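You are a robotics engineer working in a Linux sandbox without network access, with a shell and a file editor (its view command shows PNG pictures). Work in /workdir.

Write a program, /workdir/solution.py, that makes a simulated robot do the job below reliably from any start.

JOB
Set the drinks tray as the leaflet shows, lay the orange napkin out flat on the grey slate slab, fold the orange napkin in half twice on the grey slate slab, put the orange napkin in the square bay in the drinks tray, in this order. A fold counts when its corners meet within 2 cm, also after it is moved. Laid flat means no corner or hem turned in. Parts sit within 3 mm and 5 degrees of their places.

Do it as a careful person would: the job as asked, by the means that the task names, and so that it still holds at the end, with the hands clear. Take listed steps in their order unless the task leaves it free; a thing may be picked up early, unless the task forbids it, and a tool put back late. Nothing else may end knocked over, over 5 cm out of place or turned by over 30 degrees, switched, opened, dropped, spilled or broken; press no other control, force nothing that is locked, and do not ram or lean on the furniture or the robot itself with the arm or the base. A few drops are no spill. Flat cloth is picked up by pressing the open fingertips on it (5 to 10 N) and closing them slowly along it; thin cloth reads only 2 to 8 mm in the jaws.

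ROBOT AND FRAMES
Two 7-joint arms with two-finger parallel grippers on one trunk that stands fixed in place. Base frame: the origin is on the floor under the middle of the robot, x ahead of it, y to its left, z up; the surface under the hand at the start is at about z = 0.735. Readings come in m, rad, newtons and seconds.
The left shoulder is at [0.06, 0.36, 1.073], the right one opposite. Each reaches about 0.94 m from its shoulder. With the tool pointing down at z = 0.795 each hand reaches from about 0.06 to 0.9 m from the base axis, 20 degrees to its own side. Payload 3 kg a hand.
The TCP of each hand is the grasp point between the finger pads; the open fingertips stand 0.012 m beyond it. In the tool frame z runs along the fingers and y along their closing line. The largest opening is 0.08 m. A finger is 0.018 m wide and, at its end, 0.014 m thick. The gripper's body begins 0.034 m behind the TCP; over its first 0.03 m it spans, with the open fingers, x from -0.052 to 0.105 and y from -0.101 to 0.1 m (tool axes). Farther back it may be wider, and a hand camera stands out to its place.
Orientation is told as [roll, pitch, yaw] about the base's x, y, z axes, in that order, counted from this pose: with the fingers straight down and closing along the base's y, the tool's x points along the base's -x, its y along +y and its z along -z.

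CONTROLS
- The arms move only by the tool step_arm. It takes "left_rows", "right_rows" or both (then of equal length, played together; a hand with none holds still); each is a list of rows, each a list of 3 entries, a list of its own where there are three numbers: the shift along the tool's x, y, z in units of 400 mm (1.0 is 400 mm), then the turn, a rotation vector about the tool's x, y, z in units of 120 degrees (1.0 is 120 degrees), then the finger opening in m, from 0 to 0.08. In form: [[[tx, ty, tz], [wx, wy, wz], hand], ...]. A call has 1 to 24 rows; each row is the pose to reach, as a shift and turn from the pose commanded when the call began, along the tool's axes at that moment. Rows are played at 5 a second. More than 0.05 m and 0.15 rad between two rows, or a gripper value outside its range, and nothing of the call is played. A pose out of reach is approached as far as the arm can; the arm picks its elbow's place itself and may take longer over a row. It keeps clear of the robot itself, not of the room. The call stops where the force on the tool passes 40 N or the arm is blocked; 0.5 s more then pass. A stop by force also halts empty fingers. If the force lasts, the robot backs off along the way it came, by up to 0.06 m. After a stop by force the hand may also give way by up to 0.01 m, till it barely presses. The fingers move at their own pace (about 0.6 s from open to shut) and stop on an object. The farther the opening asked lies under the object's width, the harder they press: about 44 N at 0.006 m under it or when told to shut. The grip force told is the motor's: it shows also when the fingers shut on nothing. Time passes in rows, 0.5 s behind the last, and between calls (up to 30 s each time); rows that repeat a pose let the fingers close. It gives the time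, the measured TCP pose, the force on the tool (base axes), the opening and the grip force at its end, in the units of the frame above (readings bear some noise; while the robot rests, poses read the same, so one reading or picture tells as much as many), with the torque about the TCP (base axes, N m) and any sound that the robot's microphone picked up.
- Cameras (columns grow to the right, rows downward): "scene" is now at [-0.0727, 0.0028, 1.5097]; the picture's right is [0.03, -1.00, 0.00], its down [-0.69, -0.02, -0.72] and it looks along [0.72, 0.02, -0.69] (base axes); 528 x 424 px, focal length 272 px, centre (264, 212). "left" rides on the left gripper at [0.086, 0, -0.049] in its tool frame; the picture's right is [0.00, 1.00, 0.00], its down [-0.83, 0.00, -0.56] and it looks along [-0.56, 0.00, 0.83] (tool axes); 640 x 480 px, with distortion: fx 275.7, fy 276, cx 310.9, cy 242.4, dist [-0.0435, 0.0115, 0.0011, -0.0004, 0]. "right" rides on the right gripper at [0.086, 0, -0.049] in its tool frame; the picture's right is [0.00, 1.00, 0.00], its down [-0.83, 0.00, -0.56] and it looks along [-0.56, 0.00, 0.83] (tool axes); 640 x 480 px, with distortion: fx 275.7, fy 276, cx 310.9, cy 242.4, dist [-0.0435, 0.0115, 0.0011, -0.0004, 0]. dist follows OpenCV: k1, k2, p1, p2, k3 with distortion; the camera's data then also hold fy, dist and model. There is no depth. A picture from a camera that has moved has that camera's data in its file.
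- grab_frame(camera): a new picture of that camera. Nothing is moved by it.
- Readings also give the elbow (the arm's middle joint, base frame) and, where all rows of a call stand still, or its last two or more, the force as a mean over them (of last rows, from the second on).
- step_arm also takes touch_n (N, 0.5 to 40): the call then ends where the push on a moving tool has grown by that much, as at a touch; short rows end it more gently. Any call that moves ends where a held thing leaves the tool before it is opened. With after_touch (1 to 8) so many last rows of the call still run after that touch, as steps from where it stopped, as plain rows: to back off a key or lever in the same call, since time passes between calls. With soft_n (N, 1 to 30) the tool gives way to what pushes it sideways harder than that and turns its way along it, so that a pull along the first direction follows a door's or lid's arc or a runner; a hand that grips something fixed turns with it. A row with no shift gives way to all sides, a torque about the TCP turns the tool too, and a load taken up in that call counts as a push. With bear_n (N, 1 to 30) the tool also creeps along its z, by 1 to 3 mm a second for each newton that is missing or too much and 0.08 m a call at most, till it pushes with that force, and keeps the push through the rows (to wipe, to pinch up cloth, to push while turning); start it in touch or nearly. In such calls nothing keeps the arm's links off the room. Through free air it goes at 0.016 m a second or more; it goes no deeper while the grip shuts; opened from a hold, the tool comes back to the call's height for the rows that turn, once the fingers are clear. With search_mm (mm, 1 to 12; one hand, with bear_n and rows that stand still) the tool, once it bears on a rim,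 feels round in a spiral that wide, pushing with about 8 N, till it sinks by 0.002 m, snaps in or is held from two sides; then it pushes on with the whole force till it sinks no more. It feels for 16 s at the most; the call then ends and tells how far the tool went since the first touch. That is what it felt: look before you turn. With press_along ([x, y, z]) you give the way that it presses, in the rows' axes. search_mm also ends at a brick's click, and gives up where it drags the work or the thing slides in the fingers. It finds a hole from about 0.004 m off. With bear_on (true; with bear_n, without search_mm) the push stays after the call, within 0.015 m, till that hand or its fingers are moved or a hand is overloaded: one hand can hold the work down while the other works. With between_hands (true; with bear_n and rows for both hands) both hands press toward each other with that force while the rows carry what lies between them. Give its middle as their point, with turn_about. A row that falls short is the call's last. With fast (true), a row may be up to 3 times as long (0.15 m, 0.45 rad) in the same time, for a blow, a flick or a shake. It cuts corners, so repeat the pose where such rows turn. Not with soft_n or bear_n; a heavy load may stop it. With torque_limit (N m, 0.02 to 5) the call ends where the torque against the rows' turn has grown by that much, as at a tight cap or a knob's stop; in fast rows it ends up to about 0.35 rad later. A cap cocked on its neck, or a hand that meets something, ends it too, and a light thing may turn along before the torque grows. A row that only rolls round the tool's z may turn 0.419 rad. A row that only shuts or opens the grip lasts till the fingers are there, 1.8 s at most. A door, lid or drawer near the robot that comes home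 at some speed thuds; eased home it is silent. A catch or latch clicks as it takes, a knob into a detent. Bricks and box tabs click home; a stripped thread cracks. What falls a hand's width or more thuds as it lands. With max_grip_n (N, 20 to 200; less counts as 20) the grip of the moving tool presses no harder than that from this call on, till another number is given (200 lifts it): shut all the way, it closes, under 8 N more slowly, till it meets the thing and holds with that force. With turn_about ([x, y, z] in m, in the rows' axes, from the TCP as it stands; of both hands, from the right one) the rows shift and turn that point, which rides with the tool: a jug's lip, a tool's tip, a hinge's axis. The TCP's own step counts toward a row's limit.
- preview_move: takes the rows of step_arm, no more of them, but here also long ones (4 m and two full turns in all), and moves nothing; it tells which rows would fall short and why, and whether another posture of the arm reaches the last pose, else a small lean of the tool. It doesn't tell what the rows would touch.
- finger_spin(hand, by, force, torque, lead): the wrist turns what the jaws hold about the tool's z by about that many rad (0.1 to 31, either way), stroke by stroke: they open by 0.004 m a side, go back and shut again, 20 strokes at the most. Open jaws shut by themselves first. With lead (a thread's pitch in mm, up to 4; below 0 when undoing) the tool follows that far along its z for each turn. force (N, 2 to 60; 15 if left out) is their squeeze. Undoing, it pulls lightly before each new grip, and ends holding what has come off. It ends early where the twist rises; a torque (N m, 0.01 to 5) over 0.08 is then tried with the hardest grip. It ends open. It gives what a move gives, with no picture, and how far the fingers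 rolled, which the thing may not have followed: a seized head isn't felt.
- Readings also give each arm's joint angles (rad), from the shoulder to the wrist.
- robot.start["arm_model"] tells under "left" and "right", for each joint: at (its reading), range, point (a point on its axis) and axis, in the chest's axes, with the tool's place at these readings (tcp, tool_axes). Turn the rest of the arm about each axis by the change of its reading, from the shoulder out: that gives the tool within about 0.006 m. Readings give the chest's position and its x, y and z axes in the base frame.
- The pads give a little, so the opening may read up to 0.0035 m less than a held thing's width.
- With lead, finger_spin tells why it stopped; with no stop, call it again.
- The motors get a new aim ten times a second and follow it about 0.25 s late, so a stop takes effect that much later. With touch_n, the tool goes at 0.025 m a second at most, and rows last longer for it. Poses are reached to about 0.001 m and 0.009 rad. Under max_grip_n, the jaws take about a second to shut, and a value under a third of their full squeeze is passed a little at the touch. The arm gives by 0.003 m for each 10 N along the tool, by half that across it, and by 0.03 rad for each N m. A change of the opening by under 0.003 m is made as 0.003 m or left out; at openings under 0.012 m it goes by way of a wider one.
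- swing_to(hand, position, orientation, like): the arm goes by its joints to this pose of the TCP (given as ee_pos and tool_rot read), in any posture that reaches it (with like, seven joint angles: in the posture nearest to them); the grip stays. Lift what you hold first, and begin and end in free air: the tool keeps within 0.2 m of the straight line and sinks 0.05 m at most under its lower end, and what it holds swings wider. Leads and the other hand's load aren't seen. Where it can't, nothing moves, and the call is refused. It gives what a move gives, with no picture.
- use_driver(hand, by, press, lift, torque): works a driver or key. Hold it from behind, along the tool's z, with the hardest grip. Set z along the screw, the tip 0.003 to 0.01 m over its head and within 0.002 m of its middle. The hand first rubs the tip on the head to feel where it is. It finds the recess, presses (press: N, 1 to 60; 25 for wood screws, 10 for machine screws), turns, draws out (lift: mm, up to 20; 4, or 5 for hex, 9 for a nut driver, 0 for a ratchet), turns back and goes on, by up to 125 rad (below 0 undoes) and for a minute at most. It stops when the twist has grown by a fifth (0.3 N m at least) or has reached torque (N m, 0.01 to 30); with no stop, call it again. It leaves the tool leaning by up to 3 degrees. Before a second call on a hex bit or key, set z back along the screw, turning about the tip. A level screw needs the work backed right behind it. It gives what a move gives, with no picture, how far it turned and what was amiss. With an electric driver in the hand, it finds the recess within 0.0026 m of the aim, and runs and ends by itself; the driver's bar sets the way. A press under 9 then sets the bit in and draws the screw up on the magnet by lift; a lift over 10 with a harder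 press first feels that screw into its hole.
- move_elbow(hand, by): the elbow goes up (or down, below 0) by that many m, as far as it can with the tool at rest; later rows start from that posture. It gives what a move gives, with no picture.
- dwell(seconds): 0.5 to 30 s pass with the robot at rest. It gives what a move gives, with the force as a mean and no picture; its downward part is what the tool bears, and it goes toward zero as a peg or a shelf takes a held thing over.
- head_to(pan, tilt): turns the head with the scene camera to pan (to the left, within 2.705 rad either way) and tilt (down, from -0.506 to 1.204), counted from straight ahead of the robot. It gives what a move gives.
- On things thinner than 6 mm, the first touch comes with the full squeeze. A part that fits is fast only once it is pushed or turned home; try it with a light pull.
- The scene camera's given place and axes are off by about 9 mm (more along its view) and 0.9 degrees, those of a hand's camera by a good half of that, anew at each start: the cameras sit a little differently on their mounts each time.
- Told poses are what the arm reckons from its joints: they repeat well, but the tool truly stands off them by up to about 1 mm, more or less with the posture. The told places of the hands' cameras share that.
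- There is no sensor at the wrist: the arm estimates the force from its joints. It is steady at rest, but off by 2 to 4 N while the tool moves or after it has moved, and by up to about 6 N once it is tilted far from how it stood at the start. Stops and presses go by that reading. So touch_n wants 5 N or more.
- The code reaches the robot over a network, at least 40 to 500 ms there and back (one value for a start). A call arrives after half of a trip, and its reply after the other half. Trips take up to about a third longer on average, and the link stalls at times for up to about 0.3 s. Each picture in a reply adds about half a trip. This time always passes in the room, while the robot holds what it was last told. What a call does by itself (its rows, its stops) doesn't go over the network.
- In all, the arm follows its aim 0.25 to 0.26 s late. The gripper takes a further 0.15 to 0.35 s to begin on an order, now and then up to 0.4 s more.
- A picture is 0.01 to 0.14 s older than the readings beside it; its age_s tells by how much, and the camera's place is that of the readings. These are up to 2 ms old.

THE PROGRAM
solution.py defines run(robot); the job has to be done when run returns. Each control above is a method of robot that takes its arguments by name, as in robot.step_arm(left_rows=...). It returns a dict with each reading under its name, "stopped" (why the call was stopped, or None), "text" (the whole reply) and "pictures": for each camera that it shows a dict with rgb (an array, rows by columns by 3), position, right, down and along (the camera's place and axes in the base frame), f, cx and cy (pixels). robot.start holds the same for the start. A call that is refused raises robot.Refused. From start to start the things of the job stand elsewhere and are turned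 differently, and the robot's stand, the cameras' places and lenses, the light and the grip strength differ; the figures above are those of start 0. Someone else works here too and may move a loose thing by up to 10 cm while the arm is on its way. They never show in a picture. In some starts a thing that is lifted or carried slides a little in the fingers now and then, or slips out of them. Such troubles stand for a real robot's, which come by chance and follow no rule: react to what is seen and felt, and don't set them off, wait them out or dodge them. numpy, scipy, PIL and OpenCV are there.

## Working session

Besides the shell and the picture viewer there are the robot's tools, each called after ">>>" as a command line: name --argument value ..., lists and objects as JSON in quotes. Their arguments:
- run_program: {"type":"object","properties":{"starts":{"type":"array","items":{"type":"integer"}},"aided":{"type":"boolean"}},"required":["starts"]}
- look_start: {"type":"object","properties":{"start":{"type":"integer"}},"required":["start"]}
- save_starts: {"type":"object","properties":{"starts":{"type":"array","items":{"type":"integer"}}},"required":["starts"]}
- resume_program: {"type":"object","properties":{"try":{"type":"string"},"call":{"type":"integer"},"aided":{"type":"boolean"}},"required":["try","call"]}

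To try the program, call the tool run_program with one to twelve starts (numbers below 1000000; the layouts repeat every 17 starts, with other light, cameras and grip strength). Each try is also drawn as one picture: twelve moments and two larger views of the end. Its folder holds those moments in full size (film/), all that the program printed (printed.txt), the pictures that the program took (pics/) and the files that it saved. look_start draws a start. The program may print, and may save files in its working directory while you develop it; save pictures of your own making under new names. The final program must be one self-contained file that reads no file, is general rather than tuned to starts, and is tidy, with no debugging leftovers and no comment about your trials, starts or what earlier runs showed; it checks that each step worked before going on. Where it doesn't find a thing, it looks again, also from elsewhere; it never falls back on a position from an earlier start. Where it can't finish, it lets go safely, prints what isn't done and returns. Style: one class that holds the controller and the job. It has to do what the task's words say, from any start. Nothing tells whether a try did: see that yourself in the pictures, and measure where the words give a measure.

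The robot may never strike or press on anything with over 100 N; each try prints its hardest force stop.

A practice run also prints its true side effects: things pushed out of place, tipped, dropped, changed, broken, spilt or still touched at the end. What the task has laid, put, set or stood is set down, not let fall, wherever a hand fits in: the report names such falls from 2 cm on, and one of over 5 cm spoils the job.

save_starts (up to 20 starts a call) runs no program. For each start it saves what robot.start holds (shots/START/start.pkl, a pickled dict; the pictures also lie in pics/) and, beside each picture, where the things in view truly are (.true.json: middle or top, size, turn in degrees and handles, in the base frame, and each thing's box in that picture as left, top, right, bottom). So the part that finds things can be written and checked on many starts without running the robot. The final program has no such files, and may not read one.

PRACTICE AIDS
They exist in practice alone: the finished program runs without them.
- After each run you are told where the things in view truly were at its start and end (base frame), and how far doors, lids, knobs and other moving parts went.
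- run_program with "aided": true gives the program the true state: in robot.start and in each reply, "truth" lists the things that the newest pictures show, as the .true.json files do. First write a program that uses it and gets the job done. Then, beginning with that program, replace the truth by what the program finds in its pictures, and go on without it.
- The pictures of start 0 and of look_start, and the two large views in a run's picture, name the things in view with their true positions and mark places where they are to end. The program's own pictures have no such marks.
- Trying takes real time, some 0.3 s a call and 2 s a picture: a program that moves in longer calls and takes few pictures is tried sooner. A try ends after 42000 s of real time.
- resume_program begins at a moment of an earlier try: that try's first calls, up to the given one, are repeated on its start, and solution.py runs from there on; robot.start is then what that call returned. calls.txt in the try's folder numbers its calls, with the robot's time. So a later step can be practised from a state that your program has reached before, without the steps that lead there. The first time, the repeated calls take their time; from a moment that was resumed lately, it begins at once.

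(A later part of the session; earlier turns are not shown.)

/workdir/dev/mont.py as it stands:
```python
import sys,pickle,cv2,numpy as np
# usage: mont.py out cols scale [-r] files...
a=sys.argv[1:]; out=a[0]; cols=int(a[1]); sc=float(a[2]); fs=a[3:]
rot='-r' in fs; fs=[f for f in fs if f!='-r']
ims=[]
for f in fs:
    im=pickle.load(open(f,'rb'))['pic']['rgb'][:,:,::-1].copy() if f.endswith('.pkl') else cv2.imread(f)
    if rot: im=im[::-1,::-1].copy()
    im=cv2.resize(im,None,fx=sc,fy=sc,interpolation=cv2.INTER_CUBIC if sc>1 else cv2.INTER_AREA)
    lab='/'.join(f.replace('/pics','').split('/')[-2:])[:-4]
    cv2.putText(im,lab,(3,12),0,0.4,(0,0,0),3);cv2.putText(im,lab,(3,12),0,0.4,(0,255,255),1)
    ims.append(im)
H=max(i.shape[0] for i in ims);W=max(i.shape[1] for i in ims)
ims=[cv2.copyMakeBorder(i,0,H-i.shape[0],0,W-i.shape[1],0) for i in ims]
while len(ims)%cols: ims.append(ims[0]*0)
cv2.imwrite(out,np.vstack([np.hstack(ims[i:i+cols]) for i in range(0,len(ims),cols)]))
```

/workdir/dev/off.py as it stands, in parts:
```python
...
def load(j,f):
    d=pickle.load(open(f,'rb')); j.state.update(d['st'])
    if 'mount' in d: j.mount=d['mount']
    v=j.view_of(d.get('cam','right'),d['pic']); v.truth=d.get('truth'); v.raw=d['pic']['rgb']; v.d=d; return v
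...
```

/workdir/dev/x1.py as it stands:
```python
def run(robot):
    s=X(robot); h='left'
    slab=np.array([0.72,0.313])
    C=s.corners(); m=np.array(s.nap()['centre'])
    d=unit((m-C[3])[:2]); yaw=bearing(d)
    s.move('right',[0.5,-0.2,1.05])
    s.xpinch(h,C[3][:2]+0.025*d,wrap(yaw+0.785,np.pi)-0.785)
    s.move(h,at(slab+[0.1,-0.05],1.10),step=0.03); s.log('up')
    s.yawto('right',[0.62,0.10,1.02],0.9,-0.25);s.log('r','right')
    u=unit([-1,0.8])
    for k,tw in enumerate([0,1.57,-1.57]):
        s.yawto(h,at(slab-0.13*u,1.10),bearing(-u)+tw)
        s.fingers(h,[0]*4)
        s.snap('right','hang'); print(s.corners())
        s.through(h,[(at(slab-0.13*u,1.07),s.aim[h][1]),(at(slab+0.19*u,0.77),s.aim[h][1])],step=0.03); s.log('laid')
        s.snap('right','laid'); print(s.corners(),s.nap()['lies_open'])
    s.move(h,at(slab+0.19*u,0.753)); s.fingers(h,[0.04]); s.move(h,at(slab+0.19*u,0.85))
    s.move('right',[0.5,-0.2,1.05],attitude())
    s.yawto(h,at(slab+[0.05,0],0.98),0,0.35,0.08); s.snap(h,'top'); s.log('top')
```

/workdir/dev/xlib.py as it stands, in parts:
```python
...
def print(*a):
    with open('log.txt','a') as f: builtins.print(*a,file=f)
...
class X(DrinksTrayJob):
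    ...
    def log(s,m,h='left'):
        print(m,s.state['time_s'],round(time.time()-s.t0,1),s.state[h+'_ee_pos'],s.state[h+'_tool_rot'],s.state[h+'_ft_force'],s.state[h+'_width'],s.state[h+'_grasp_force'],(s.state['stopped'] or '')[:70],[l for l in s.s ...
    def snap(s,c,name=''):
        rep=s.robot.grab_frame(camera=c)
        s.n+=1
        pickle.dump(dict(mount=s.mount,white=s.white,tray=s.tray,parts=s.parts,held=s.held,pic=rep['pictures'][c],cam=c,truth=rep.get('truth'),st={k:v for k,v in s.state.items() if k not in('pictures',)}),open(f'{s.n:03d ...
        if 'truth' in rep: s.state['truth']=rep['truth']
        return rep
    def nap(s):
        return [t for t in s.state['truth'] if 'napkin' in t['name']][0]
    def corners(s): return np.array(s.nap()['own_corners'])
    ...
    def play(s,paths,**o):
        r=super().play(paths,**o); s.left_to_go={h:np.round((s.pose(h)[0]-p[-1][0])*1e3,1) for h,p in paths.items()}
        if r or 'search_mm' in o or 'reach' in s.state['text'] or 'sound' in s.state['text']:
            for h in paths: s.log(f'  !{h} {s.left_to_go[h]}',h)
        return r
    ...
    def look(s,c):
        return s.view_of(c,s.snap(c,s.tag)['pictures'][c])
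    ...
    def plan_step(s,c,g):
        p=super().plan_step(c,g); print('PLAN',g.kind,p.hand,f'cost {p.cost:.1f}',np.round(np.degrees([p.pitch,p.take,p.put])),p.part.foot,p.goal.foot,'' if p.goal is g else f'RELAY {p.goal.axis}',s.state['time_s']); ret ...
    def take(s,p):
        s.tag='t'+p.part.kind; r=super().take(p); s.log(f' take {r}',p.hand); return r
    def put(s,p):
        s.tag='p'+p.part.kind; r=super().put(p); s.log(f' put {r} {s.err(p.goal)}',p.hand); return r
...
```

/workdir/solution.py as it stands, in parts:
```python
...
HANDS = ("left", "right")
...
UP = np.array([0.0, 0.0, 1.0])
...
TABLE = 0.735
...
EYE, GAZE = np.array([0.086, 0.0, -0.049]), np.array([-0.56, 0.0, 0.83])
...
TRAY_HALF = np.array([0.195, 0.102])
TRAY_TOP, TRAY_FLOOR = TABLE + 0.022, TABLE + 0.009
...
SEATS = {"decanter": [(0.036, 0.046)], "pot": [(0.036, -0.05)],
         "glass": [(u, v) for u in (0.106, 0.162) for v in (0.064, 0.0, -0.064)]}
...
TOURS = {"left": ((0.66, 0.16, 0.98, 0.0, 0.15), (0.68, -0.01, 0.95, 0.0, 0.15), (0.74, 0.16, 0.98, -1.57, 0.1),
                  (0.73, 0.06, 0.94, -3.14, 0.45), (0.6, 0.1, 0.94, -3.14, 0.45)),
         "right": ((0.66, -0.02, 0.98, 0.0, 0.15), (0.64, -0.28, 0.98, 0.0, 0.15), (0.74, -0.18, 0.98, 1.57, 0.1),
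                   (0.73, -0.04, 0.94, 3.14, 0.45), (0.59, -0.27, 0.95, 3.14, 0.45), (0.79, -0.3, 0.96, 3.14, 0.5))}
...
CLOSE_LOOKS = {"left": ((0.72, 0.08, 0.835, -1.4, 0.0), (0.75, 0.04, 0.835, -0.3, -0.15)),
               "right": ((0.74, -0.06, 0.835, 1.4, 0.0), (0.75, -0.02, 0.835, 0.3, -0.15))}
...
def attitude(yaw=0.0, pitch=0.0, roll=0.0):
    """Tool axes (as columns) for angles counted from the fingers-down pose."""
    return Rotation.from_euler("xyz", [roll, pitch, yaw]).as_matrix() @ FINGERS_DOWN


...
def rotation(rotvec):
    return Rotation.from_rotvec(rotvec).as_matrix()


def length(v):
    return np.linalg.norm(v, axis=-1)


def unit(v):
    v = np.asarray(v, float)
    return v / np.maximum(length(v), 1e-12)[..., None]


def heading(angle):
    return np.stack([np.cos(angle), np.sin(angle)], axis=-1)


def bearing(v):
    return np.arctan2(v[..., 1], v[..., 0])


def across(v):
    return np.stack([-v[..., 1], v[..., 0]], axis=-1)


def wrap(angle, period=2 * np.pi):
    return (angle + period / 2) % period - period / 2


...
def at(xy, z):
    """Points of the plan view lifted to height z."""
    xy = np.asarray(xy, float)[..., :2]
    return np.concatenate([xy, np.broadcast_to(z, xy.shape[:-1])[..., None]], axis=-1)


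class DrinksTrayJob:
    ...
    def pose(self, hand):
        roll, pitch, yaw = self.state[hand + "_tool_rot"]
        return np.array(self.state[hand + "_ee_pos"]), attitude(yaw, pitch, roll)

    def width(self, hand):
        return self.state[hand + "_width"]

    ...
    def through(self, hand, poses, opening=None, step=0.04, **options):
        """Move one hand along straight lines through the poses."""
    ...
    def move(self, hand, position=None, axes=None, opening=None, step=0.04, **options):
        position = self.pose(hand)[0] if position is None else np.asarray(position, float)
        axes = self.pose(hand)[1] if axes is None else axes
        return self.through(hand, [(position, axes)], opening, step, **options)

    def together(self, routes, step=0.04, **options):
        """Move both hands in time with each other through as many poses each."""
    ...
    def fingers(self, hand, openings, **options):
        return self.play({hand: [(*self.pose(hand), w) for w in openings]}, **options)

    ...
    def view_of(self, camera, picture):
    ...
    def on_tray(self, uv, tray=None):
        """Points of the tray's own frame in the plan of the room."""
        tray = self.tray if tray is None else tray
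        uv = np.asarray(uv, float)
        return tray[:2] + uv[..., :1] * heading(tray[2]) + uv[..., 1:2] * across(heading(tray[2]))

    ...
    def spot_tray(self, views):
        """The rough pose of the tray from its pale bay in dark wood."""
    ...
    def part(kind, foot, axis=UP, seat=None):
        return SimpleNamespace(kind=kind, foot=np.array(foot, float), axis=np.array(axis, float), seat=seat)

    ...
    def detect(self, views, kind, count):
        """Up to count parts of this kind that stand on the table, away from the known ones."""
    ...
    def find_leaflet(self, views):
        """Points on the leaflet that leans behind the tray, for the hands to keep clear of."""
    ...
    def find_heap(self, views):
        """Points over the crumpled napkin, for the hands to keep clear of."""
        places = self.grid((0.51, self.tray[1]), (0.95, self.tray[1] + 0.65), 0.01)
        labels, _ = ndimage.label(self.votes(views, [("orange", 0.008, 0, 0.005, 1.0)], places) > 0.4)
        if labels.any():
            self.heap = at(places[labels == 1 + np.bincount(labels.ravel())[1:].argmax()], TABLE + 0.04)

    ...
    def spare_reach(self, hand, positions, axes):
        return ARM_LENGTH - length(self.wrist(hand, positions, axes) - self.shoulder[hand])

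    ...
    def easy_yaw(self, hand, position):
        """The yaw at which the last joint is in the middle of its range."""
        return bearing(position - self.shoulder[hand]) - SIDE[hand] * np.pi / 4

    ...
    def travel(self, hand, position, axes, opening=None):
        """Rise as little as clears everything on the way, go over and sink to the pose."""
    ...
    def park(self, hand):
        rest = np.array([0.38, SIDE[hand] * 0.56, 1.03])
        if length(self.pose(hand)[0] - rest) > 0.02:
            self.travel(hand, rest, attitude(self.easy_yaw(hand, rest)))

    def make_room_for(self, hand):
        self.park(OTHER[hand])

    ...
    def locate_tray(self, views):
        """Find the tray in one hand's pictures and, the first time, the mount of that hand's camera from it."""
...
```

```bash
cd /workdir; python3 - <<'E'
import json,glob,numpy as np
for s in range(5,17):
    T=[]
    for f in glob.glob(f'/workdir/shots/{s}/pics/*.true.json'):
        t=json.load(open(f))['things']; T+=[x for x in t if x not in T]
    g=lambda n:[t for t in T if t['name'].endswith(n)]
    if not g('slab'): print(s,'no slab',g('napkin')[0]['centre'],g('walnut drinks tray')[0]['centre']); continue
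    sl=g('slab')[0]['top']; tr=g('walnut drinks tray')[0]; a=np.radians(tr['yaw']); c=np.array(tr['centre'][:2])
    u=np.array([np.cos(a),np.sin(a)]); v=np.array([-u[1],u[0]])
    C=[c+i*.195*u+j*.102*v for i in(-1,1) for j in(-1,1)]; C=sorted(C,key=lambda p:-p[1])[:2]
    print(s,sl[:2],np.round(sorted([list(p-sl[:2]) for p in C]),3).tolist(),round(tr['yaw']))
print([(t['name'],t.get('centre') or t.get('top'),t.get('size')) for t in T if (t.get('centre') or t.get('top'))[1]>sl[1]+.15][:9])
E
```

```text
5 [0.72, 0.313] [[-0.025, -0.115], [0.179, -0.115]] 90
6 no slab [0.657, 0.37, 0.75] [0.784, 0.026, 0.746]
7 no slab [0.685, 0.235, 0.756] [0.796, -0.062, 0.746]
8 [0.72, 0.313] [[-0.036, -0.118], [0.168, -0.111]] -88
9 [0.72, 0.313] [[-0.009, -0.13], [0.195, -0.141]] 87
10 [0.72, 0.313] [[-0.018, -0.166], [0.186, -0.17]] -91
11 [0.72, 0.313] [[-0.021, -0.178], [0.182, -0.193]] -94
12 [0.72, 0.213] [[-0.062, -0.148], [0.142, -0.152]] -91
13 [0.72, 0.213] [[-0.03, -0.125], [0.174, -0.118]] 92
14 [0.72, 0.313] [[-0.042, -0.194], [0.161, -0.179]] -86
15 [0.72, 0.313] [[-0.051, -0.22], [0.153, -0.209]] -87
16 [0.72, 0.313] [[-0.048, -0.19], [0.155, -0.175]] -86
[('green roof', [0.645, 0.597, 0.759], [0.172, 0.172, 0.049]), ('green roof', [0.645, 0.597, 0.759], [0.172, 0.172, 0.049]), ('green roof', [0.645, 0.597, 0.759], [0.172, 0.172, 0.049])]
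```

```bash
cd /workdir; cat > dev/xc.py <<'E'
class XC(X):
    def tr(s,n): return [t for t in s.T if t['name'].endswith(n)]
    def init(s,tour=True):
        s.T=s.robot.start['truth']
        t=s.tr('walnut drinks tray')[0]; s.tray = s.spot_tray([s.view_of("scene", s.robot.start["pictures"]["scene"])])
        s.make_room_for('left'); vs=[]
        for x,y,z,yaw,pitch in CLOSE_LOOKS['left']+TOURS['left'][:3]:
            s.travel('left',(x,s.tray[1]+y,z),attitude(yaw,pitch),0.08); vs.append(s.look('left')); s.T=s.T+[t for t in s.state['truth'] if t not in s.T]
        s.locate_tray(vs); s.find_leaflet(vs); s.find_heap(vs)
        s.slab=np.array(s.tr('slab')[0]['top'][:2])
        s.parts=s.detect(vs,'glass',6)
        for seat in SEATS['glass']:
            near=[p for p in s.parts if p.seat is None and p.foot[1]>s.slab[1]-0.24]
            if not near: break
            plan=s.plan_step(near,s.part('glass',at(s.on_tray(seat),TRAY_FLOOR),seat=seat))
            if s.take(plan): s.put(plan)
            s.held[plan.hand]=None
        s.end=max(s.on_tray(TRAY_HALF*np.array([[1,1],[1,-1],[-1,1],[-1,-1]]))[:,1].max()+0.02,s.slab[1]-0.167)
        s.mid=np.array([s.slab[0],(s.end+s.slab[1]+0.167)/2]); print('INIT',s.slab,s.mid,s.state['time_s'])
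    def reaching(s,h,p,yaw,least=0.0,pitch=0.0):
        p=np.array(p,float); about=np.cross(unit(at(p-s.shoulder[h],0.0)),UP)
        for lean in np.arange(least,1.1,0.02):
            axes=rotation(lean*about)@attitude(yaw,pitch)
            if s.spare_reach(h,p,axes)>0.008: break
        return p,axes
    def shot(s,c,tag):
        s.tag=tag; v=s.look(c)
        try:
            n=s.nap(); C=s.corners()
            print('SHOT',s.n,tag,s.state['time_s'],'open',n['lies_open'],'top',n['top_z'],np.round((C-[0,0,TABLE])*1e3).astype(int).tolist(),'sides',np.round(length(C-np.roll(C,1,0))*1e3))
        except Exception as e: print('SHOT',s.n,tag,'no truth')
        return v
    def top(s,tag='top',c=None,z=0.33):
        c=s.slab-[0.03,0] if c is None else c
        a=attitude(0,0.39); s.travel('left',at(c,TABLE+z)-a@EYE,a,0.08); return s.shot('left',tag)
    def handy(s,h,p,yaw,want=None):
        want=s.easy_yaw(h,at(p,TABLE)) if want is None else want
        return want+wrap(yaw-want,np.pi)
    def pinch(s,h,xy,axes,w=0.04,force=7):
        s.travel(h,at(xy,TABLE+0.07),axes,w); s.move(h,at(xy,TABLE+0.028),axes,step=0.015)
        s.move(h,at(xy,TABLE),axes,step=0.005,touch_n=6); s.log('touch',h)
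        for k in range(3):
            w0=min(w,s.width(h))
            if not s.fingers(h,[w0,w0]+list(np.arange(w0-0.005,0.004,-0.005))+[0,0],bear_n=force,press_along=(-UP@axes).tolist()): break
        s.fingers(h,[0]); s.log('pinch',h)
    def release(s,h,w=0.04):
        s.fingers(h,[w,w]); s.move(h,s.pose(h)[0]+0.06*UP,step=0.015)
    def lay(s,span,hang,yaws,drag=0.04):
        yl=s.mid[1]+0.1; y={'left':yl,'right':yl-span}
        x0=min(s.mid[0]+0.12+drag,s.shoulder['right'][0]+np.sqrt(0.925**2-(y['right']-s.shoulder['right'][1])**2))
        x1=x0-hang-drag; print('LAY',span,hang,x0,x1)
        P={h:s.pose(h)[0] for h in HANDS}
        def way(pts): 
            return {h:[s.reaching(h,p,yaws[h],0.25 if h=='right' else 0) for p in pts[h]] for h in HANDS}
        top=TABLE+hang+0.06
        s.together({h:[(P[h]+0.04*UP,s.pose(h)[1])] for h in HANDS},step=0.015)
        s.together(way({h:[at(P[h],top-0.08),(x0-0.1,y[h],top),(x0-0.05,y[h],top),(x0-0.02,y[h],top),(x0,y[h],top)] for h in HANDS}),step=0.025)
        for h in HANDS: s.log('hang',h)
        s.shot('scene','hang')
        s.together(way({h:[(x0-k*hang,y[h],TABLE+0.03+(1-k)*(hang-0.01)) for k in np.linspace(0,1,9)]+[(x1,y[h],TABLE+0.018)] for h in HANDS}),step=0.02)
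        for h in HANDS: s.log('laid',h)
E
cat > dev/x5.py <<'E'
def run(robot):
    s=XC(robot); s.init(); s.top('start')
    C=s.corners(); m=np.array(s.nap()['centre'])
    d=unit((m-C[3])[:2]); e=heading(bearing(d)-0.78)
    P=C[3][:2]+0.055*e+0.018*across(e)
    s.pinch('left',P,attitude(s.handy('left',P,bearing(across(e)))))
    u=unit([1,1]); N=np.array([0.54,s.mid[1]-0.14])
    s.move('left',at(P,1.08),step=0.03); s.move('left',at(N,1.08),step=0.03); s.fingers('left',[0]*5)
    s.shot('scene','hang1'); C=s.corners(); a=C[:,2].argmin(); hang=1.08-C[a,2]; print('hang',hang,a)
    R=s.pose('left')[1]
    s.through('left',[(at(N,TABLE+hang+0.01),R),(at(N+hang*u,TABLE+0.04),attitude(-1.57)),(at(N+(hang+0.03)*u,TABLE+0.03),attitude(-1.57))],step=0.02)
    s.shot('left','trail'); s.shot('scene','trail'); C=s.corners()
    d=unit((s.pose('left')[0]-C[a])[:2]); A=C[a][:2]+0.025*d
    yr=s.handy('right',A,bearing(d),0.8)
    s.pinch('right',A,s.reaching('right',at(A,TABLE+0.012),yr)[1]); s.shot('right','pinch')
    span=length((s.pose('left')[0]-s.pose('right')[0])[:2])
    s.lay(span-0.005,0.21,{'left':-1.57,'right':yr+0.5})
    s.release('left'); s.shot('right','lay1'); s.top('lay1',s.slab+[0.02,0.04]); C=s.corners()
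    r=s.pose('right')[0]
    b=min([(a+1)%4,(a-1)%4],key=lambda k:bearing(C[k]-r)); e=unit((r-C[b])[:2]); d=heading(bearing(e)-0.785); D=C[b][:2]+0.025*d
    yl=s.handy('left',D,bearing(d),-2.0); print('D',b,C[b],yl)
    s.pinch('left',D,attitude(yl)); s.shot('right','pinch2')
    span=length((s.pose('left')[0]-s.pose('right')[0])[:2])
    s.lay(span-0.003,0.22,{'left':-0.785,'right':yr})
    s.shot('right','lay2')
    s.play({h:[(*s.pose(h),0.04)]*2 for h in HANDS}); s.together({h:[(s.pose(h)[0]+0.07*UP,s.pose(h)[1])] for h in HANDS},step=0.015)
    s.park('right'); s.top('lay2')
E
cat > dev/build.sh <<'E'
#!/bin/bash
cd /workdir
if [ -z "$1" ]; then cat dev/p[0-9]*.py dev/tail.py > solution.py; else cat dev/p[0-9]*.py dev/xlib.py $(for f in "$@"; do echo dev/$f; done) > solution.py; fi
python3 -c "import ast;ast.parse(open('solution.py').read())"
E
dev/build.sh xc.py x5.py
```

```text
(no output)
```

>>> run_program --starts '[0,6,10,13]' --aided true

```text
start 0: the program ran to its end; ended at 172 s after 75 calls; force stops 0; side effects: orange napkin on the floor; picture: runs/010_start0/film.png
truly, at the start (base frame, m): walnut drinks tray middle [0.782, -0.018, 0.746], turned 80.0 degrees; walnut wine decanter middle [0.858, -0.311, 0.799], turned -165.0 degrees; amber glass stopper middle [0.745, -0.262, 0.753], turned -100.0 degrees; green liqueur glass middle [0.532, -0.031, 0.762], turned 97.0 degrees; green liqueur glass middle [0.566, 0.134, 0.762], turned 172.0 degrees; green liqueur glass middle [0.595, -0.088, 0.762], turned -99.0 degrees; green liqueur glass middle [0.598, -0.011, 0.762], turned 92.0 degrees; green liqueur glass middle [0.544, -0.296, 0.762], turned -6.0 degrees; green liqueur glass middle [0.606, -0.21, 0.762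], turned -73.0 degrees; yellow olive pot middle [0.63, -0.286, 0.759], turned 2.0 degrees; yellow pot lid middle [0.574, -0.374, 0.75], turned -114.0 degrees; orange napkin middle [0.7, 0.343, 0.751], its own corners [[0.73, 0.403, 0.736], [0.717, 0.276, 0.736], [0.732, 0.311, 0.766], [0.619, 0.429, 0.736]], 31% lying open; grey slate slab top [0.72, 0.313, 0.735], turned 0.0 degrees; square bay in the drinks tray top [0.765, -0.111, 0.743], turned 80.0 degrees; wooden stopper ring middle [0.738, -0.342, 0.743], turned -90.0 degrees
truly, at the end (base frame, m): walnut drinks tray middle [0.782, -0.018, 0.746], turned 80.0 degrees; walnut wine decanter middle [0.858, -0.311, 0.799], turned -165.0 degrees; amber glass stopper middle [0.745, -0.262, 0.753], turned -100.0 degrees; green liqueur glass middle [0.532, -0.031, 0.762], turned 97.0 degrees; green liqueur glass middle [0.736, 0.098, 0.77], turned 172.0 degrees; green liqueur glass middle [0.595, -0.088, 0.762], turned -99.0 degrees; green liqueur glass middle [0.598, -0.011, 0.762], turned 92.0 degrees; green liqueur glass middle [0.544, -0.296, 0.762], turned -6.0 degrees; green liqueur glass middle [0.606, -0.21, 0.762], turned -73.0 degrees; yellow olive pot middle [0.63, -0.286, 0.759], turned 2.0 degrees; yellow pot lid middle [0.574, -0.374, 0.75], turned -114.0 degrees; orange napkin middle [0.5, 0.368, 0.011], its own corners [[0.486, 0.466, 0.0], [0.452, 0.252, 0.021], [0.599, 0.286, 0.001], [0.486, 0.383, 0.012]], 33% lying open; grey slate slab top [0.72, 0.313, 0.735], turned 0.0 degrees; square bay in the drinks tray top [0.765, -0.111, 0.743], turned 80.0 degrees; brass acorn cap middle [0.785, 0.515, 0.747], turned -90.0 degrees; brass acorn cap middle [0.84, 0.515, 0.747], turned -90.0 degrees

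start 6: the program ran to its end; ended at 162 s after 75 calls; force stops 0; side effects: none; picture: runs/010_start6/film.png
truly, at the start (base frame, m): walnut drinks tray middle [0.784, 0.026, 0.746], turned 84.0 degrees; walnut wine decanter middle [0.866, -0.254, 0.799], turned -49.0 degrees; amber glass stopper middle [0.676, -0.226, 0.754], turned -113.0 degrees; green liqueur glass middle [0.597, 0.161, 0.762], turned -55.0 degrees; green liqueur glass middle [0.536, 0.058, 0.762], turned -69.0 degrees; green liqueur glass middle [0.607, 0.055, 0.762], turned 174.0 degrees; green liqueur glass middle [0.568, -0.043, 0.762], turned 148.0 degrees; green liqueur glass middle [0.613, -0.131, 0.762], turned -89.0 degrees; green liqueur glass middle [0.587, -0.191, 0.762], turned -71.0 degrees; yellow olive pot middle [0.658, -0.309, 0.759], turned -86.0 degrees; yellow pot lid middle [0.573, -0.287, 0.75], turned -155.0 degrees; orange napkin middle [0.657, 0.37, 0.75], its own corners [[0.692, 0.431, 0.736], [0.697, 0.324, 0.75], [0.679, 0.343, 0.788], [0.585, 0.461, 0.736]], 33% lying open; square bay in the drinks tray top [0.774, -0.069, 0.743], turned 84.0 degrees; wooden stopper ring middle [0.676, -0.226, 0.743], turned -113.0 degrees
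truly, at the end (base frame, m): walnut drinks tray middle [0.784, 0.026, 0.746], turned 84.0 degrees; walnut wine decanter middle [0.866, -0.254, 0.799], turned -49.0 degrees; amber glass stopper middle [0.676, -0.226, 0.754], turned -113.0 degrees; green liqueur glass middle [0.732, 0.139, 0.77], turned -47.0 degrees; green liqueur glass middle [0.536, 0.058, 0.762], turned -69.0 degrees; green liqueur glass middle [0.607, 0.055, 0.762], turned 174.0 degrees; green liqueur glass middle [0.568, -0.043, 0.762], turned 148.0 degrees; green liqueur glass middle [0.613, -0.131, 0.762], turned -89.0 degrees; green liqueur glass middle [0.587, -0.191, 0.762], turned -71.0 degrees; yellow olive pot middle [0.658, -0.309, 0.759], turned -86.0 degrees; yellow pot lid middle [0.573, -0.287, 0.75], turned -155.0 degrees; orange napkin middle [0.679, 0.481, 0.747], its own corners [[0.5, 0.502, 0.743], [0.732, 0.561, 0.741], [0.779, 0.495, 0.736], [0.717, 0.447, 0.77]], 37% lying open; grey slate slab top [0.72, 0.363, 0.735], turned 0.0 degrees; square bay in the drinks tray top [0.774, -0.069, 0.743], turned 84.0 degrees; brass acorn cap middle [0.785, 0.565, 0.747], turned -90.0 degrees; brass acorn cap middle [0.84, 0.565, 0.747], turned -90.0 degrees

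start 10: the program ran to its end; ended at 139 s after 61 calls; force stops 0; side effects: none; picture: runs/010_start10/film.png
truly, at the start (base frame, m): walnut drinks tray middle [0.801, -0.05, 0.746], turned -91.0 degrees; walnut wine decanter middle [0.888, -0.373, 0.799], turned 174.0 degrees; amber glass stopper middle [0.852, -0.294, 0.753], turned -105.0 degrees; green liqueur glass middle [0.636, 0.05, 0.762], turned -133.0 degrees; green liqueur glass middle [0.622, -0.015, 0.762], turned -96.0 degrees; green liqueur glass middle [0.533, 0.066, 0.762], turned 41.0 degrees; green liqueur glass middle [0.622, -0.116, 0.762], turned 70.0 degrees; green liqueur glass middle [0.553, -0.155, 0.762], turned 115.0 degrees; green liqueur glass middle [0.907, -0.304, 0.762], turned 174.0 degrees; yellow olive pot middle [0.635, -0.347, 0.759], turned 26.0 degrees; yellow pot lid middle [0.587, -0.241, 0.75], turned 91.0 degrees; orange napkin middle [0.643, 0.247, 0.751], its own corners [[0.661, 0.297, 0.736], [0.706, 0.228, 0.751], [0.694, 0.243, 0.757], [0.561, 0.328, 0.736]], 31% lying open; grey slate slab top [0.72, 0.313, 0.735], turned 0.0 degrees; square bay in the drinks tray top [0.803, 0.045, 0.743], turned -91.0 degrees; wooden stopper ring middle [0.738, -0.342, 0.743], turned -90.0 degrees
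truly, at the end (base frame, m): walnut drinks tray middle [0.801, -0.05, 0.746], turned -91.0 degrees; walnut wine decanter middle [0.888, -0.373, 0.799], turned 174.0 degrees; green liqueur glass middle [0.636, 0.05, 0.762], turned -133.0 degrees; green liqueur glass middle [0.622, -0.015, 0.762], turned -96.0 degrees; green liqueur glass middle [0.533, 0.066, 0.762], turned 41.0 degrees; green liqueur glass middle [0.622, -0.116, 0.762], turned 70.0 degrees; green liqueur glass middle [0.553, -0.155, 0.762], turned 115.0 degrees; green liqueur glass middle [0.907, -0.304, 0.762], turned 174.0 degrees; yellow olive pot middle [0.635, -0.347, 0.759], turned 26.0 degrees; yellow pot lid middle [0.587, -0.241, 0.75], turned 91.0 degrees; orange napkin middle [0.661, 0.427, 0.744], its own corners [[0.57, 0.474, 0.736], [0.678, 0.507, 0.737], [0.796, 0.416, 0.754], [0.75, 0.4, 0.752]], 34% lying open; grey slate slab top [0.72, 0.313, 0.735], turned 0.0 degrees; square bay in the drinks tray top [0.803, 0.045, 0.743], turned -91.0 degrees; brass acorn cap middle [0.785, 0.515, 0.747], turned -90.0 degrees; brass acorn cap middle [0.84, 0.515, 0.747], turned -90.0 degrees; brass acorn cap middle [0.785, 0.565, 0.747], turned -90.0 degrees

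start 13: the program ran to its end; ended at 234 s after 101 calls; force stops 0; side effects: none; picture: runs/010_start13/film.png
truly, at the start (base frame, m): walnut drinks tray middle [0.799, -0.103, 0.746], turned 92.0 degrees; walnut wine decanter middle [0.841, -0.406, 0.799], turned 28.0 degrees; amber glass stopper middle [0.753, -0.501, 0.753], turned 50.0 degrees; green liqueur glass middle [0.538, -0.016, 0.762], turned -107.0 degrees; green liqueur glass middle [0.645, -0.248, 0.762], turned 76.0 degrees; green liqueur glass middle [0.616, 0.008, 0.762], turned -79.0 degrees; green liqueur glass middle [0.645, -0.137, 0.762], turned 66.0 degrees; green liqueur glass middle [0.723, -0.357, 0.762], turned -143.0 degrees; green liqueur glass middle [0.614, -0.384, 0.762], turned 167.0 degrees; yellow olive pot middle [0.558, -0.459, 0.759], turned -83.0 degrees; yellow pot lid middle [0.526, -0.315, 0.75], turned -26.0 degrees; orange napkin middle [0.731, 0.203, 0.749], its own corners [[0.772, 0.239, 0.736], [0.773, 0.151, 0.753], [0.736, 0.153, 0.74], [0.659, 0.297, 0.737]], 36% lying open; grey slate slab top [0.72, 0.213, 0.735], turned 0.0 degrees; square bay in the drinks tray top [0.802, -0.198, 0.743], turned 92.0 degrees; brass acorn cap middle [0.785, 0.415, 0.747], turned -90.0 degrees; green roof middle [0.645, 0.497, 0.759], turned -90.0 degrees
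truly, at the end (base frame, m): walnut drinks tray middle [0.799, -0.103, 0.746], turned 92.0 degrees; walnut wine decanter middle [0.841, -0.406, 0.799], turned 28.0 degrees; amber glass stopper middle [0.753, -0.501, 0.753], turned 50.0 degrees; green liqueur glass middle [0.797, 0.002, 0.77], turned -122.0 degrees; green liqueur glass middle [0.645, -0.248, 0.762], turned 76.0 degrees; green liqueur glass middle [0.861, 0.005, 0.77], turned -95.0 degrees; green liqueur glass middle [0.645, -0.137, 0.762], turned 66.0 degrees; green liqueur glass middle [0.723, -0.357, 0.762], turned -143.0 degrees; green liqueur glass middle [0.614, -0.384, 0.762], turned 167.0 degrees; yellow olive pot middle [0.558, -0.459, 0.759], turned -83.0 degrees; yellow pot lid middle [0.526, -0.315, 0.75], turned -26.0 degrees; orange napkin middle [0.767, 0.325, 0.745], its own corners [[0.597, 0.358, 0.746], [0.748, 0.41, 0.737], [0.831, 0.342, 0.736], [0.795, 0.315, 0.744]], 46% lying open; grey slate slab top [0.72, 0.213, 0.735], turned 0.0 degrees; square bay in the drinks tray top [0.803, -0.198, 0.743], turned 92.0 degrees; brass acorn cap middle [0.785, 0.415, 0.747], turned -90.0 degrees; brass acorn cap middle [0.84, 0.415, 0.747], turned -90.0 degrees
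```

```bash
cd /workdir; cat > dev/lc.sh <<'E'
#!/bin/bash
for r in "$@"; do echo "== $r"; sed -n '/^INIT/,$p' runs/$r/log.txt | grep -v "^  !.*changed by as" | sed 's/stopped in row/row/; s/ hand out of reach, approached as far as the arm can//; s/the force on the tool changed.*//; s/0\.\([0-9][0-9][0-9]\)[0-9]/.\1/g; s/, /,/g' | cut -c1-${W:-170}; done
E
chmod +x dev/lc.sh; dev/lc.sh 010_start0 010_start10; ls runs/010_start10/*.pkl | xargs -n1 basename | tr '\n' ' '; python3 dev/mont.py v/a.png 4 0.55 $(ls runs/010_start10/*.pkl | tail -12)
```

```text
== 010_start0
INIT [0.72  0.313] [0.72   .346] 50.9
SHOT 10 start 55.8 open 0.31 top 0.79 [[730,403,1],[717,276,1],[732,311,31],[619,429,1]] sides [114. 128.  48. 166.]
touch 63.4 73.6 [.636,.373,.748] [-0.002,-0.002,-0.023] [0.4,-1.5,0.6] .039 0.1 row 5 (left hand): 
pinch 73.9 101.1 [.637,.373,.748] [-0.002,0.002,-0.026] [1.0,-1.1,6.5] .002 7.1  []
SHOT 11 hang1 80.7 open 0.16 top 1.079 [[563,236,129],[554,143,50],[485,188,153],[524,222,281]] sides [158. 122. 132. 138.]
hang .2950000000000004 1
SHOT 12 trail 86.3 open 0.42 top 0.786 [[652,295,1],[597,240,2],[598,396,1],[727,443,1]] sides [166.  78. 156. 137.]
SHOT 13 trail 86.3 open 0.42 top 0.786 [[652,295,1],[597,240,2],[598,396,1],[727,443,1]] sides [166.  78. 156. 137.]
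touch 98.4 165.3 [.614,.258,.749] [0.0,-0.242,0.841] [-0.5,-1.2,2.9] 0.04 0.1 row 5 (right hand): 
pinch 105.2 184.8 [.614,.258,.749] [0.002,-0.244,0.841] [-1.3,1.6,6.4] .001 43.8  []
SHOT 14 pinch 105.2 open 0.4 top 0.784 [[652,294,1],[599,252,2],[597,397,1],[727,443,1]] sides [167.  68. 145. 138.]
LAY .2310815019758083 0.21 .784250763707308 .534250763707308
hang 110.9 203.9 [.784,.446,1.0052] [-0.002,-0.003,-1.569] [-0.9,-1.0,-0.3] .002 6.8  []
hang 110.9 203.9 [.783,.216,1.0056] [-0.635,-0.637,1.566] [-2.0,-0.5,0.2] .001 43.4  []
SHOT 15 hang 110.9 open 0.21 top 1.011 [[756,344,77],[782,209,250],[736,366,109],[773,462,204]] sides [174. 221. 216. 140.]
laid 116.2 221.1 [.535,.447,.752] [0.002,0.005,-1.567] [0.9,-0.7,-0.1] .002 6.7  []
laid 116.2 221.1 [.536,.213,.751] [-0.115,-0.223,1.354] [0.4,0.0,1.8] .001 44.0  []
SHOT 16 lay1 119.1 open 0.44 top 0.771 [[708,353,1],[527,200,4],[633,385,16],[601,472,7]] sides [160. 237. 214.  93.]
  !left [-32.8  -0.4  -0.2] 125.2 244.7 [.768,.352,.986] [-0.004,0.391,-0.007] [-1.4,-0.5,1.2] 0.08 0.0  ['left: row 22 (row 22: the arm is stretched; short by 0.015 m an
SHOT 17 lay1 125.2 open 0.45 top 0.771 [[708,352,1],[527,200,4],[633,385,16],[601,472,7]] sides [161. 236. 214.  93.]
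D 0 [0.708 0.352 0.736] -3.247884602679317
touch 137.6 275.8 [.683,.354,.748] [0.0,-0.005,3.034] [0.1,-0.8,0.9] 0.04 0.2 row 5 (left hand): 
pinch 143.3 291.9 [.683,.354,.748] [-0.002,0.003,3.032] [0.2,-1.2,7.7] 0.002 44.7  []
SHOT 18 pinch2 143.3 open 0.43 top 0.767 [[716,333,25],[527,200,4],[632,382,17],[604,473,7]] sides [180. 232. 211.  96.]
LAY .2000689728136354 0.22 .758312966068533 .498312966068534
hang 152.3 321.8 [.758,.446,1.015] [0.004,0.0,-0.782] [0.7,-1.3,-0.6] 0.002 43.6  []
hang 152.3 321.8 [.757,.245,1.0169] [-0.154,-0.864,0.916] [-1.5,-1.2,0.6] .001 43.9  []
SHOT 19 hang 152.3 open 0.13 top 1.026 [[766,469,278],[751,245,261],[772,271,72],[773,393,120]] sides [175. 225. 192. 131.]
laid 157.6 339.8 [.498,.445,.752] [0.004,0.0,-0.782] [0.3,-0.3,-1.1] 0.002 44.1  []
laid 157.6 339.8 [.499,.245,0.752] [0.023,-0.245,0.843] [0.4,1.5,1.5] .001 44.0  []
SHOT 20 lay2 157.6 open 0.46 top 0.761 [[504,469,15],[483,239,5],[664,266,1],[608,387,4]] sides [133. 231. 183. 133.]
SHOT 21 lay2 171.7 open 0.33 top 0.05 [[486,466,-735],[452,252,-714],[599,286,-734],[486,383,-723]] sides [ 84. 218. 152. 149.]
== 010_start10
INIT [0.72  0.313] [0.72   .322] 24.0
SHOT 6 start 31.1 open 0.31 top 0.792 [[661,297,1],[706,228,16],[694,243,22],[561,328,1]] sides [105.  84.  20. 159.]
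touch 38.4 43.3 [.579,.272,.748] [0.002,0.005,0.014] [0.7,1.3,1.1] 0.04 0.0 row 5 (left hand): 
pinch 42.6 54.1 [.580,.272,.748] [0.0,0.005,0.007] [0.2,1.2,5.5] .001 41.0  []
SHOT 7 hang1 48.7 open 0.15 top 1.084 [[564,210,189],[608,156,65],[462,139,162],[525,208,300]] sides [118. 142. 176. 167.]
hang 0.28 1
SHOT 8 trail 54.3 open 0.51 top 0.798 [[682,280,1],[631,216,1],[575,426,1],[787,402,1]] sides [161.  82. 217. 213.]
SHOT 9 trail 54.3 open 0.51 top 0.798 [[682,280,1],[631,216,1],[575,426,1],[787,402,1]] sides [161.  82. 217. 213.]
  !right [ -0.2  -0.2 149.2] 62.0 111.3 [0.645,.236,.954] [-0.052,-0.272,0.979] [-0.5,-0.4,3.1] 0.04 0.1  ['right: row 4 (row 4: the arm would meet the other arm; short b
  !right [ -0.3  -0.2 191.2] 62.8 113.2 [.644,.236,.954] [-0.052,-0.272,0.979] [-0.3,-0.2,3.2] 0.04 0.1  ['right: row 1 (row 1: the arm would meet the other arm; short by
  !right [ -0.3  -0.2 219.2] 64.4 116.9 [.644,.236,.954] [-0.052,-0.272,0.979] [-0.4,-0.4,3.0] 0.04 0.1  ['right: row 1 (row 1: the arm would meet the other arm; short by
touch 64.4 116.9 [.644,.236,.954] [-0.052,-0.272,0.979] [-0.4,-0.4,3.0] 0.04 0.1  ['right: row 1 (row 1: the arm would meet the other arm; short by 0.042 m and 0.0 rad)']
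  !right [ 0.2  0.  -1.3] 65.2 118.7 [.645,.236,.952] [-0.052,-0.272,0.979] [-0.2,-1.9,2.2] 0.04 0.1  ["right: row 1 (row 1: the arm would meet the robot's body; short by
pinch 66.6 121.2 [.645,.236,.952] [-0.052,-0.272,0.979] [0.0,-1.8,2.2] 0.0 31.4  []
SHOT 10 pinch 66.6 open 0.51 top 0.798 [[682,280,1],[631,216,1],[575,426,1],[787,402,1]] sides [161.  82. 217. 213.]
LAY .196186777226594 0.21 .775027997674378 .525027997674378
hang 72.3 139.6 [.775,.422,1.0042] [0.004,-0.005,-1.571] [0.6,0.4,0.0] .001 40.7  []
hang 72.3 139.6 [.775,.225,1.0048] [-0.693,-0.574,1.677] [1.3,0.3,3.2] 0.0 31.3  []
SHOT 11 hang 72.3 open 0.15 top 1.007 [[793,401,87],[716,358,1],[738,512,87],[801,436,225]] sides [143. 123. 178. 170.]
laid 77.3 156.3 [.523,.424,.755] [-0.005,0.002,-1.574] [1.5,0.7,0.6] .001 41.2  []
laid 77.3 156.3 [.525,.227,.752] [-0.139,-0.215,1.48] [0.2,0.3,1.4] 0.0 31.9  []
SHOT 12 lay1 80.1 open 0.31 top 0.775 [[702,419,15],[690,363,1],[619,483,1],[572,447,13]] sides [133.  59. 139.  60.]
  !left [-32.4  -0.3   0.1] 86.5 168.6 [.768,.352,.987] [0.005,0.389,0.002] [0.8,1.1,1.3] .079 0.1  ['left: row 22 (row 22: the arm is stretched; short by 0.015 m and 0.0
SHOT 13 lay1 86.5 open 0.31 top 0.775 [[702,419,15],[690,363,1],[619,483,1],[572,447,13]] sides [133.  59. 139.  60.]
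D 0 [0.702 0.419 0.75 ] -3.096917928557678
touch 99.1 182.5 [.676,.417,0.75] [0.0,0.003,-3.096] [0.2,0.2,-0.3] .039 0.0 row 5 (left hand): 
pinch 108.9 209.7 [.677,.417,.749] [-0.004,0.007,-3.1] [0.8,0.8,7.1] 0.005 5.0  []
SHOT 14 pinch2 108.9 open 0.3 top 0.773 [[703,409,6],[696,364,1],[617,483,10],[575,449,13]] sides [134.  46. 143.  54.]
LAY .240138862102982 0.22 .809904869054116 .549904869054116
hang 118.7 240.0 [.809,.422,1.0152] [-0.003,0.0,-0.79] [-0.1,0.8,-1.4] .001 40.7  []
hang 118.7 240.0 [.808,.182,1.0154] [-0.379,-0.803,1.133] [0.5,0.5,3.3] 0.0 31.2  []
SHOT 15 hang 118.7 open 0.1 top 1.017 [[786,434,218],[801,474,118],[837,421,1],[838,373,76]] sides [163. 109. 133.  89.]
laid 123.9 256.8 [.549,.422,0.752] [0.003,-0.007,-0.782] [1.0,0.7,0.7] .001 41.3  []
laid 123.9 256.8 [.549,0.183,.752] [-0.033,-0.248,0.965] [0.2,-0.2,2.3] 0.0 31.9  []
SHOT 16 lay2 123.9 open 0.34 top 0.764 [[565,468,2],[678,507,2],[793,421,21],[749,400,18]] sides [197. 120. 145.  49.]
SHOT 17 lay2 138.9 open 0.34 top 0.764 [[570,474,1],[678,507,2],[796,416,19],[750,400,17]] sides [195. 113. 150.  49.]
001.pkl 002.pkl 003.pkl 004.pkl 005.pkl 006start.pkl 007hang1.pkl 008trail.pkl 009trail.pkl 010pinch.pkl 011hang.pkl 012lay1.pkl 013lay1.pkl 014pinch2.pkl 015hang.pkl 016lay2.pkl 017lay2.pkl 
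```

View /workdir/v/a.png

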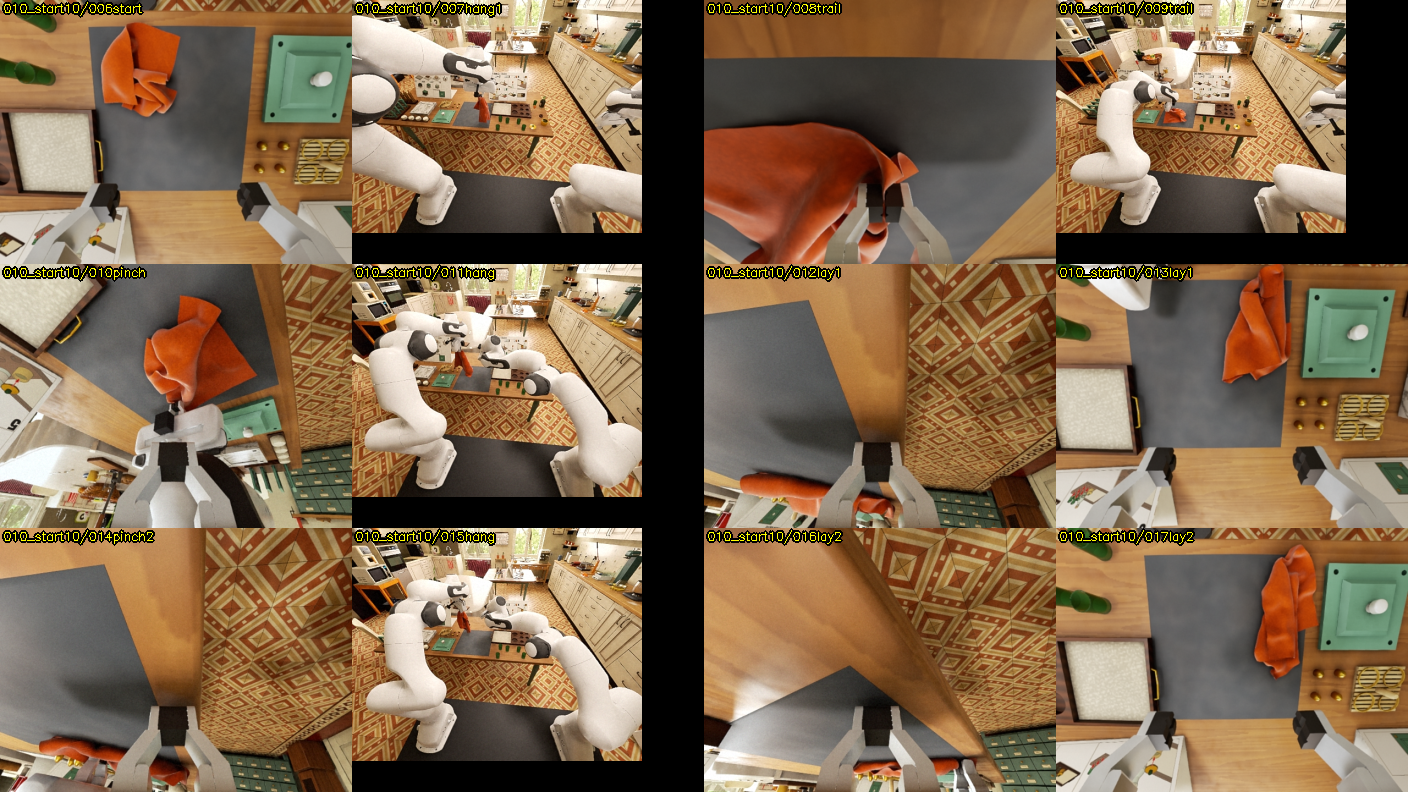

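```bash
cd /workdir; dev/lc.sh 010_start6 010_start13 | grep -v "^hang \|^laid\|^touch" | cut -c1-150; python3 dev/mont.py v/a.png 4 0.55 $(for s in 0 6 13; do ls runs/010_start$s/*.pkl | tail -12 | sed -n '3p;8p;9p;12p'; done)
```

```text
== 010_start6
INIT [0.72  0.363] [0.72   .390] 47.2
SHOT 10 start 51.8 open 0.33 top 0.788 [[692,431,1],[697,324,15],[679,343,53],[585,461,1]] sides [111. 108.  46. 160.]
pinch 67.8 92.1 [.597,.404,.748] [0.005,-0.005,-0.11] [2.0,0.2,5.9] .001 36.3  []
SHOT 11 hang1 74.1 open 0.15 top 1.08 [[539,263,148],[585,196,50],[486,230,152],[528,276,300]] sides [153. 127. 146. 161.]
SHOT 12 trail 79.7 open 0.41 top 0.779 [[699,413,1],[564,307,5],[631,421,7],[804,496,1]] sides [134. 172. 132. 189.]
SHOT 13 trail 79.7 open 0.41 top 0.779 [[699,413,1],[564,307,5],[631,421,7],[804,496,1]] sides [134. 172. 132. 189.]
pinch 95.9 168.9 [.583,.322,.751] [0.117,-0.47,0.666] [-0.1,-3.2,7.0] 0.0 28.1  []
SHOT 14 pinch 95.9 open 0.41 top 0.777 [[699,413,1],[552,329,4],[630,419,6],[804,497,1]] sides [134. 169. 119. 191.]
LAY .238265501337657 0.21 .753326805587694 .503326805587694
SHOT 15 hang 101.5 open 0.17 top 1.006 [[771,483,86],[682,457,2],[728,523,74],[776,509,224]] sides [141. 125. 108. 158.]
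SHOT 16 lay1 109.4 open 0.43 top 0.773 [[678,484,8],[668,461,1],[662,508,1],[541,505,18]] sides [139.  26.  47. 122.]
  !left [-32.8  -2.1   0. ] 115.1 214.2 [.768,.400,0.987] [-0.004,0.387,-0.002] [1.7,0.0,0.6] .079 0.0  ['left: row 22 (row 22: the arm is stretched; 
SHOT 17 lay1 115.1 open 0.43 top 0.773 [[678,484,8],[668,461,1],[662,508,1],[541,505,18]] sides [139.  26.  47. 122.]
D 0 [0.678 0.484 0.743] -3.0028925528426584
pinch 132.4 243.4 [.653,0.481,.748] [0.002,0.0,-3.008] [-0.2,0.1,6.9] .001 35.9  []
SHOT 18 pinch2 132.4 open 0.38 top 0.771 [[676,482,14],[668,470,0],[664,491,0],[542,509,19]] sides [137.  20.  21. 125.]
LAY .2708256993078117 0.22 .780234711310231 .520234711310231
SHOT 19 hang 141.3 open 0.13 top 1.014 [[761,504,279],[755,536,27],[779,494,1],[811,496,55]] sides [230. 254.  55.  63.]
SHOT 20 lay2 146.4 open 0.37 top 0.779 [[504,505,17],[732,561,6],[779,495,1],[717,447,35]] sides [221. 235.  81.  85.]
SHOT 21 lay2 161.7 open 0.37 top 0.778 [[500,502,8],[732,561,6],[779,495,1],[717,447,35]] sides [225. 239.  81.  85.]
== 010_start13
INIT [0.72  0.213] [0.72   .247] 109.1
SHOT 16 start 119.1 open 0.36 top 0.789 [[772,239,1],[773,151,18],[736,153,5],[659,297,2]] sides [127.  90.  39. 163.]
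pinch 131.4 140.8 [.671,.239,.748] [0.003,-0.002,-0.121] [-1.5,0.1,8.7] .001 39.8  []
SHOT 17 hang1 138.5 open 0.16 top 1.083 [[573,127,131],[564,52,49],[506,103,150],[517,131,299]] sides [177. 111. 127. 152.]
SHOT 18 trail 144.4 open 0.45 top 0.777 [[681,211,23],[621,114,1],[604,287,9],[771,338,1]] sides [157. 116. 174. 175.]
SHOT 19 trail 144.4 open 0.45 top 0.777 [[681,211,23],[621,114,1],[604,287,9],[771,338,1]] sides [157. 116. 174. 175.]
pinch 162.6 221.2 [.636,.135,.748] [-0.005,-0.002,0.976] [0.0,-1.8,7.8] 0.0 31.0  []
SHOT 20 pinch 162.6 open 0.43 top 0.774 [[680,209,22],[622,114,1],[603,291,3],[772,339,1]] sides [161. 113. 178. 176.]
LAY .2361311066302928 0.21 .856710811327787 .606710811327787
SHOT 21 hang 168.8 open 0.15 top 1.008 [[864,334,65],[782,294,1],[855,398,73],[881,357,235]] sides [172. 111. 146. 169.]
SHOT 22 lay1 177.5 open 0.46 top 0.772 [[801,346,6],[778,295,0],[778,420,1],[637,360,22]] sides [165.  56. 125. 155.]
  !left [-38.5   4.5  -0.3] 183.5 269.8 [.762,.257,.986] [-0.002,0.39,-0.002] [2.2,-1.2,0.6] .079 0.0  ['left: row 22 (row 22: the arm is stretched; s
SHOT 23 lay1 183.5 open 0.46 top 0.772 [[801,346,6],[778,295,0],[778,420,1],[637,360,22]] sides [165.  56. 125. 155.]
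D 0 [0.801 0.346 0.741] -3.044972832046046
pinch 201.7 298.4 [.776,.343,0.749] [0.004,0.0,-3.051] [0.2,0.7,7.8] .007 35.1  []
SHOT 24 pinch2 201.7 open 0.45 top 0.768 [[800,346,14],[781,302,0],[778,420,1],[634,362,23]] sides [167.  50. 118. 157.]
LAY .286851790551063 0.22 0.88 0.62
SHOT 25 hang 211.5 open 0.14 top 1.018 [[871,357,283],[845,391,32],[840,332,1],[862,336,79]] sides [205. 255.  67.  81.]
SHOT 26 lay2 216.8 open 0.44 top 0.779 [[611,358,22],[748,409,2],[831,342,1],[798,315,15]] sides [192. 148. 107.  45.]
SHOT 27 lay2 233.1 open 0.46 top 0.777 [[597,358,11],[748,410,2],[831,342,1],[795,315,9]] sides [203. 160. 107.  46.]
```

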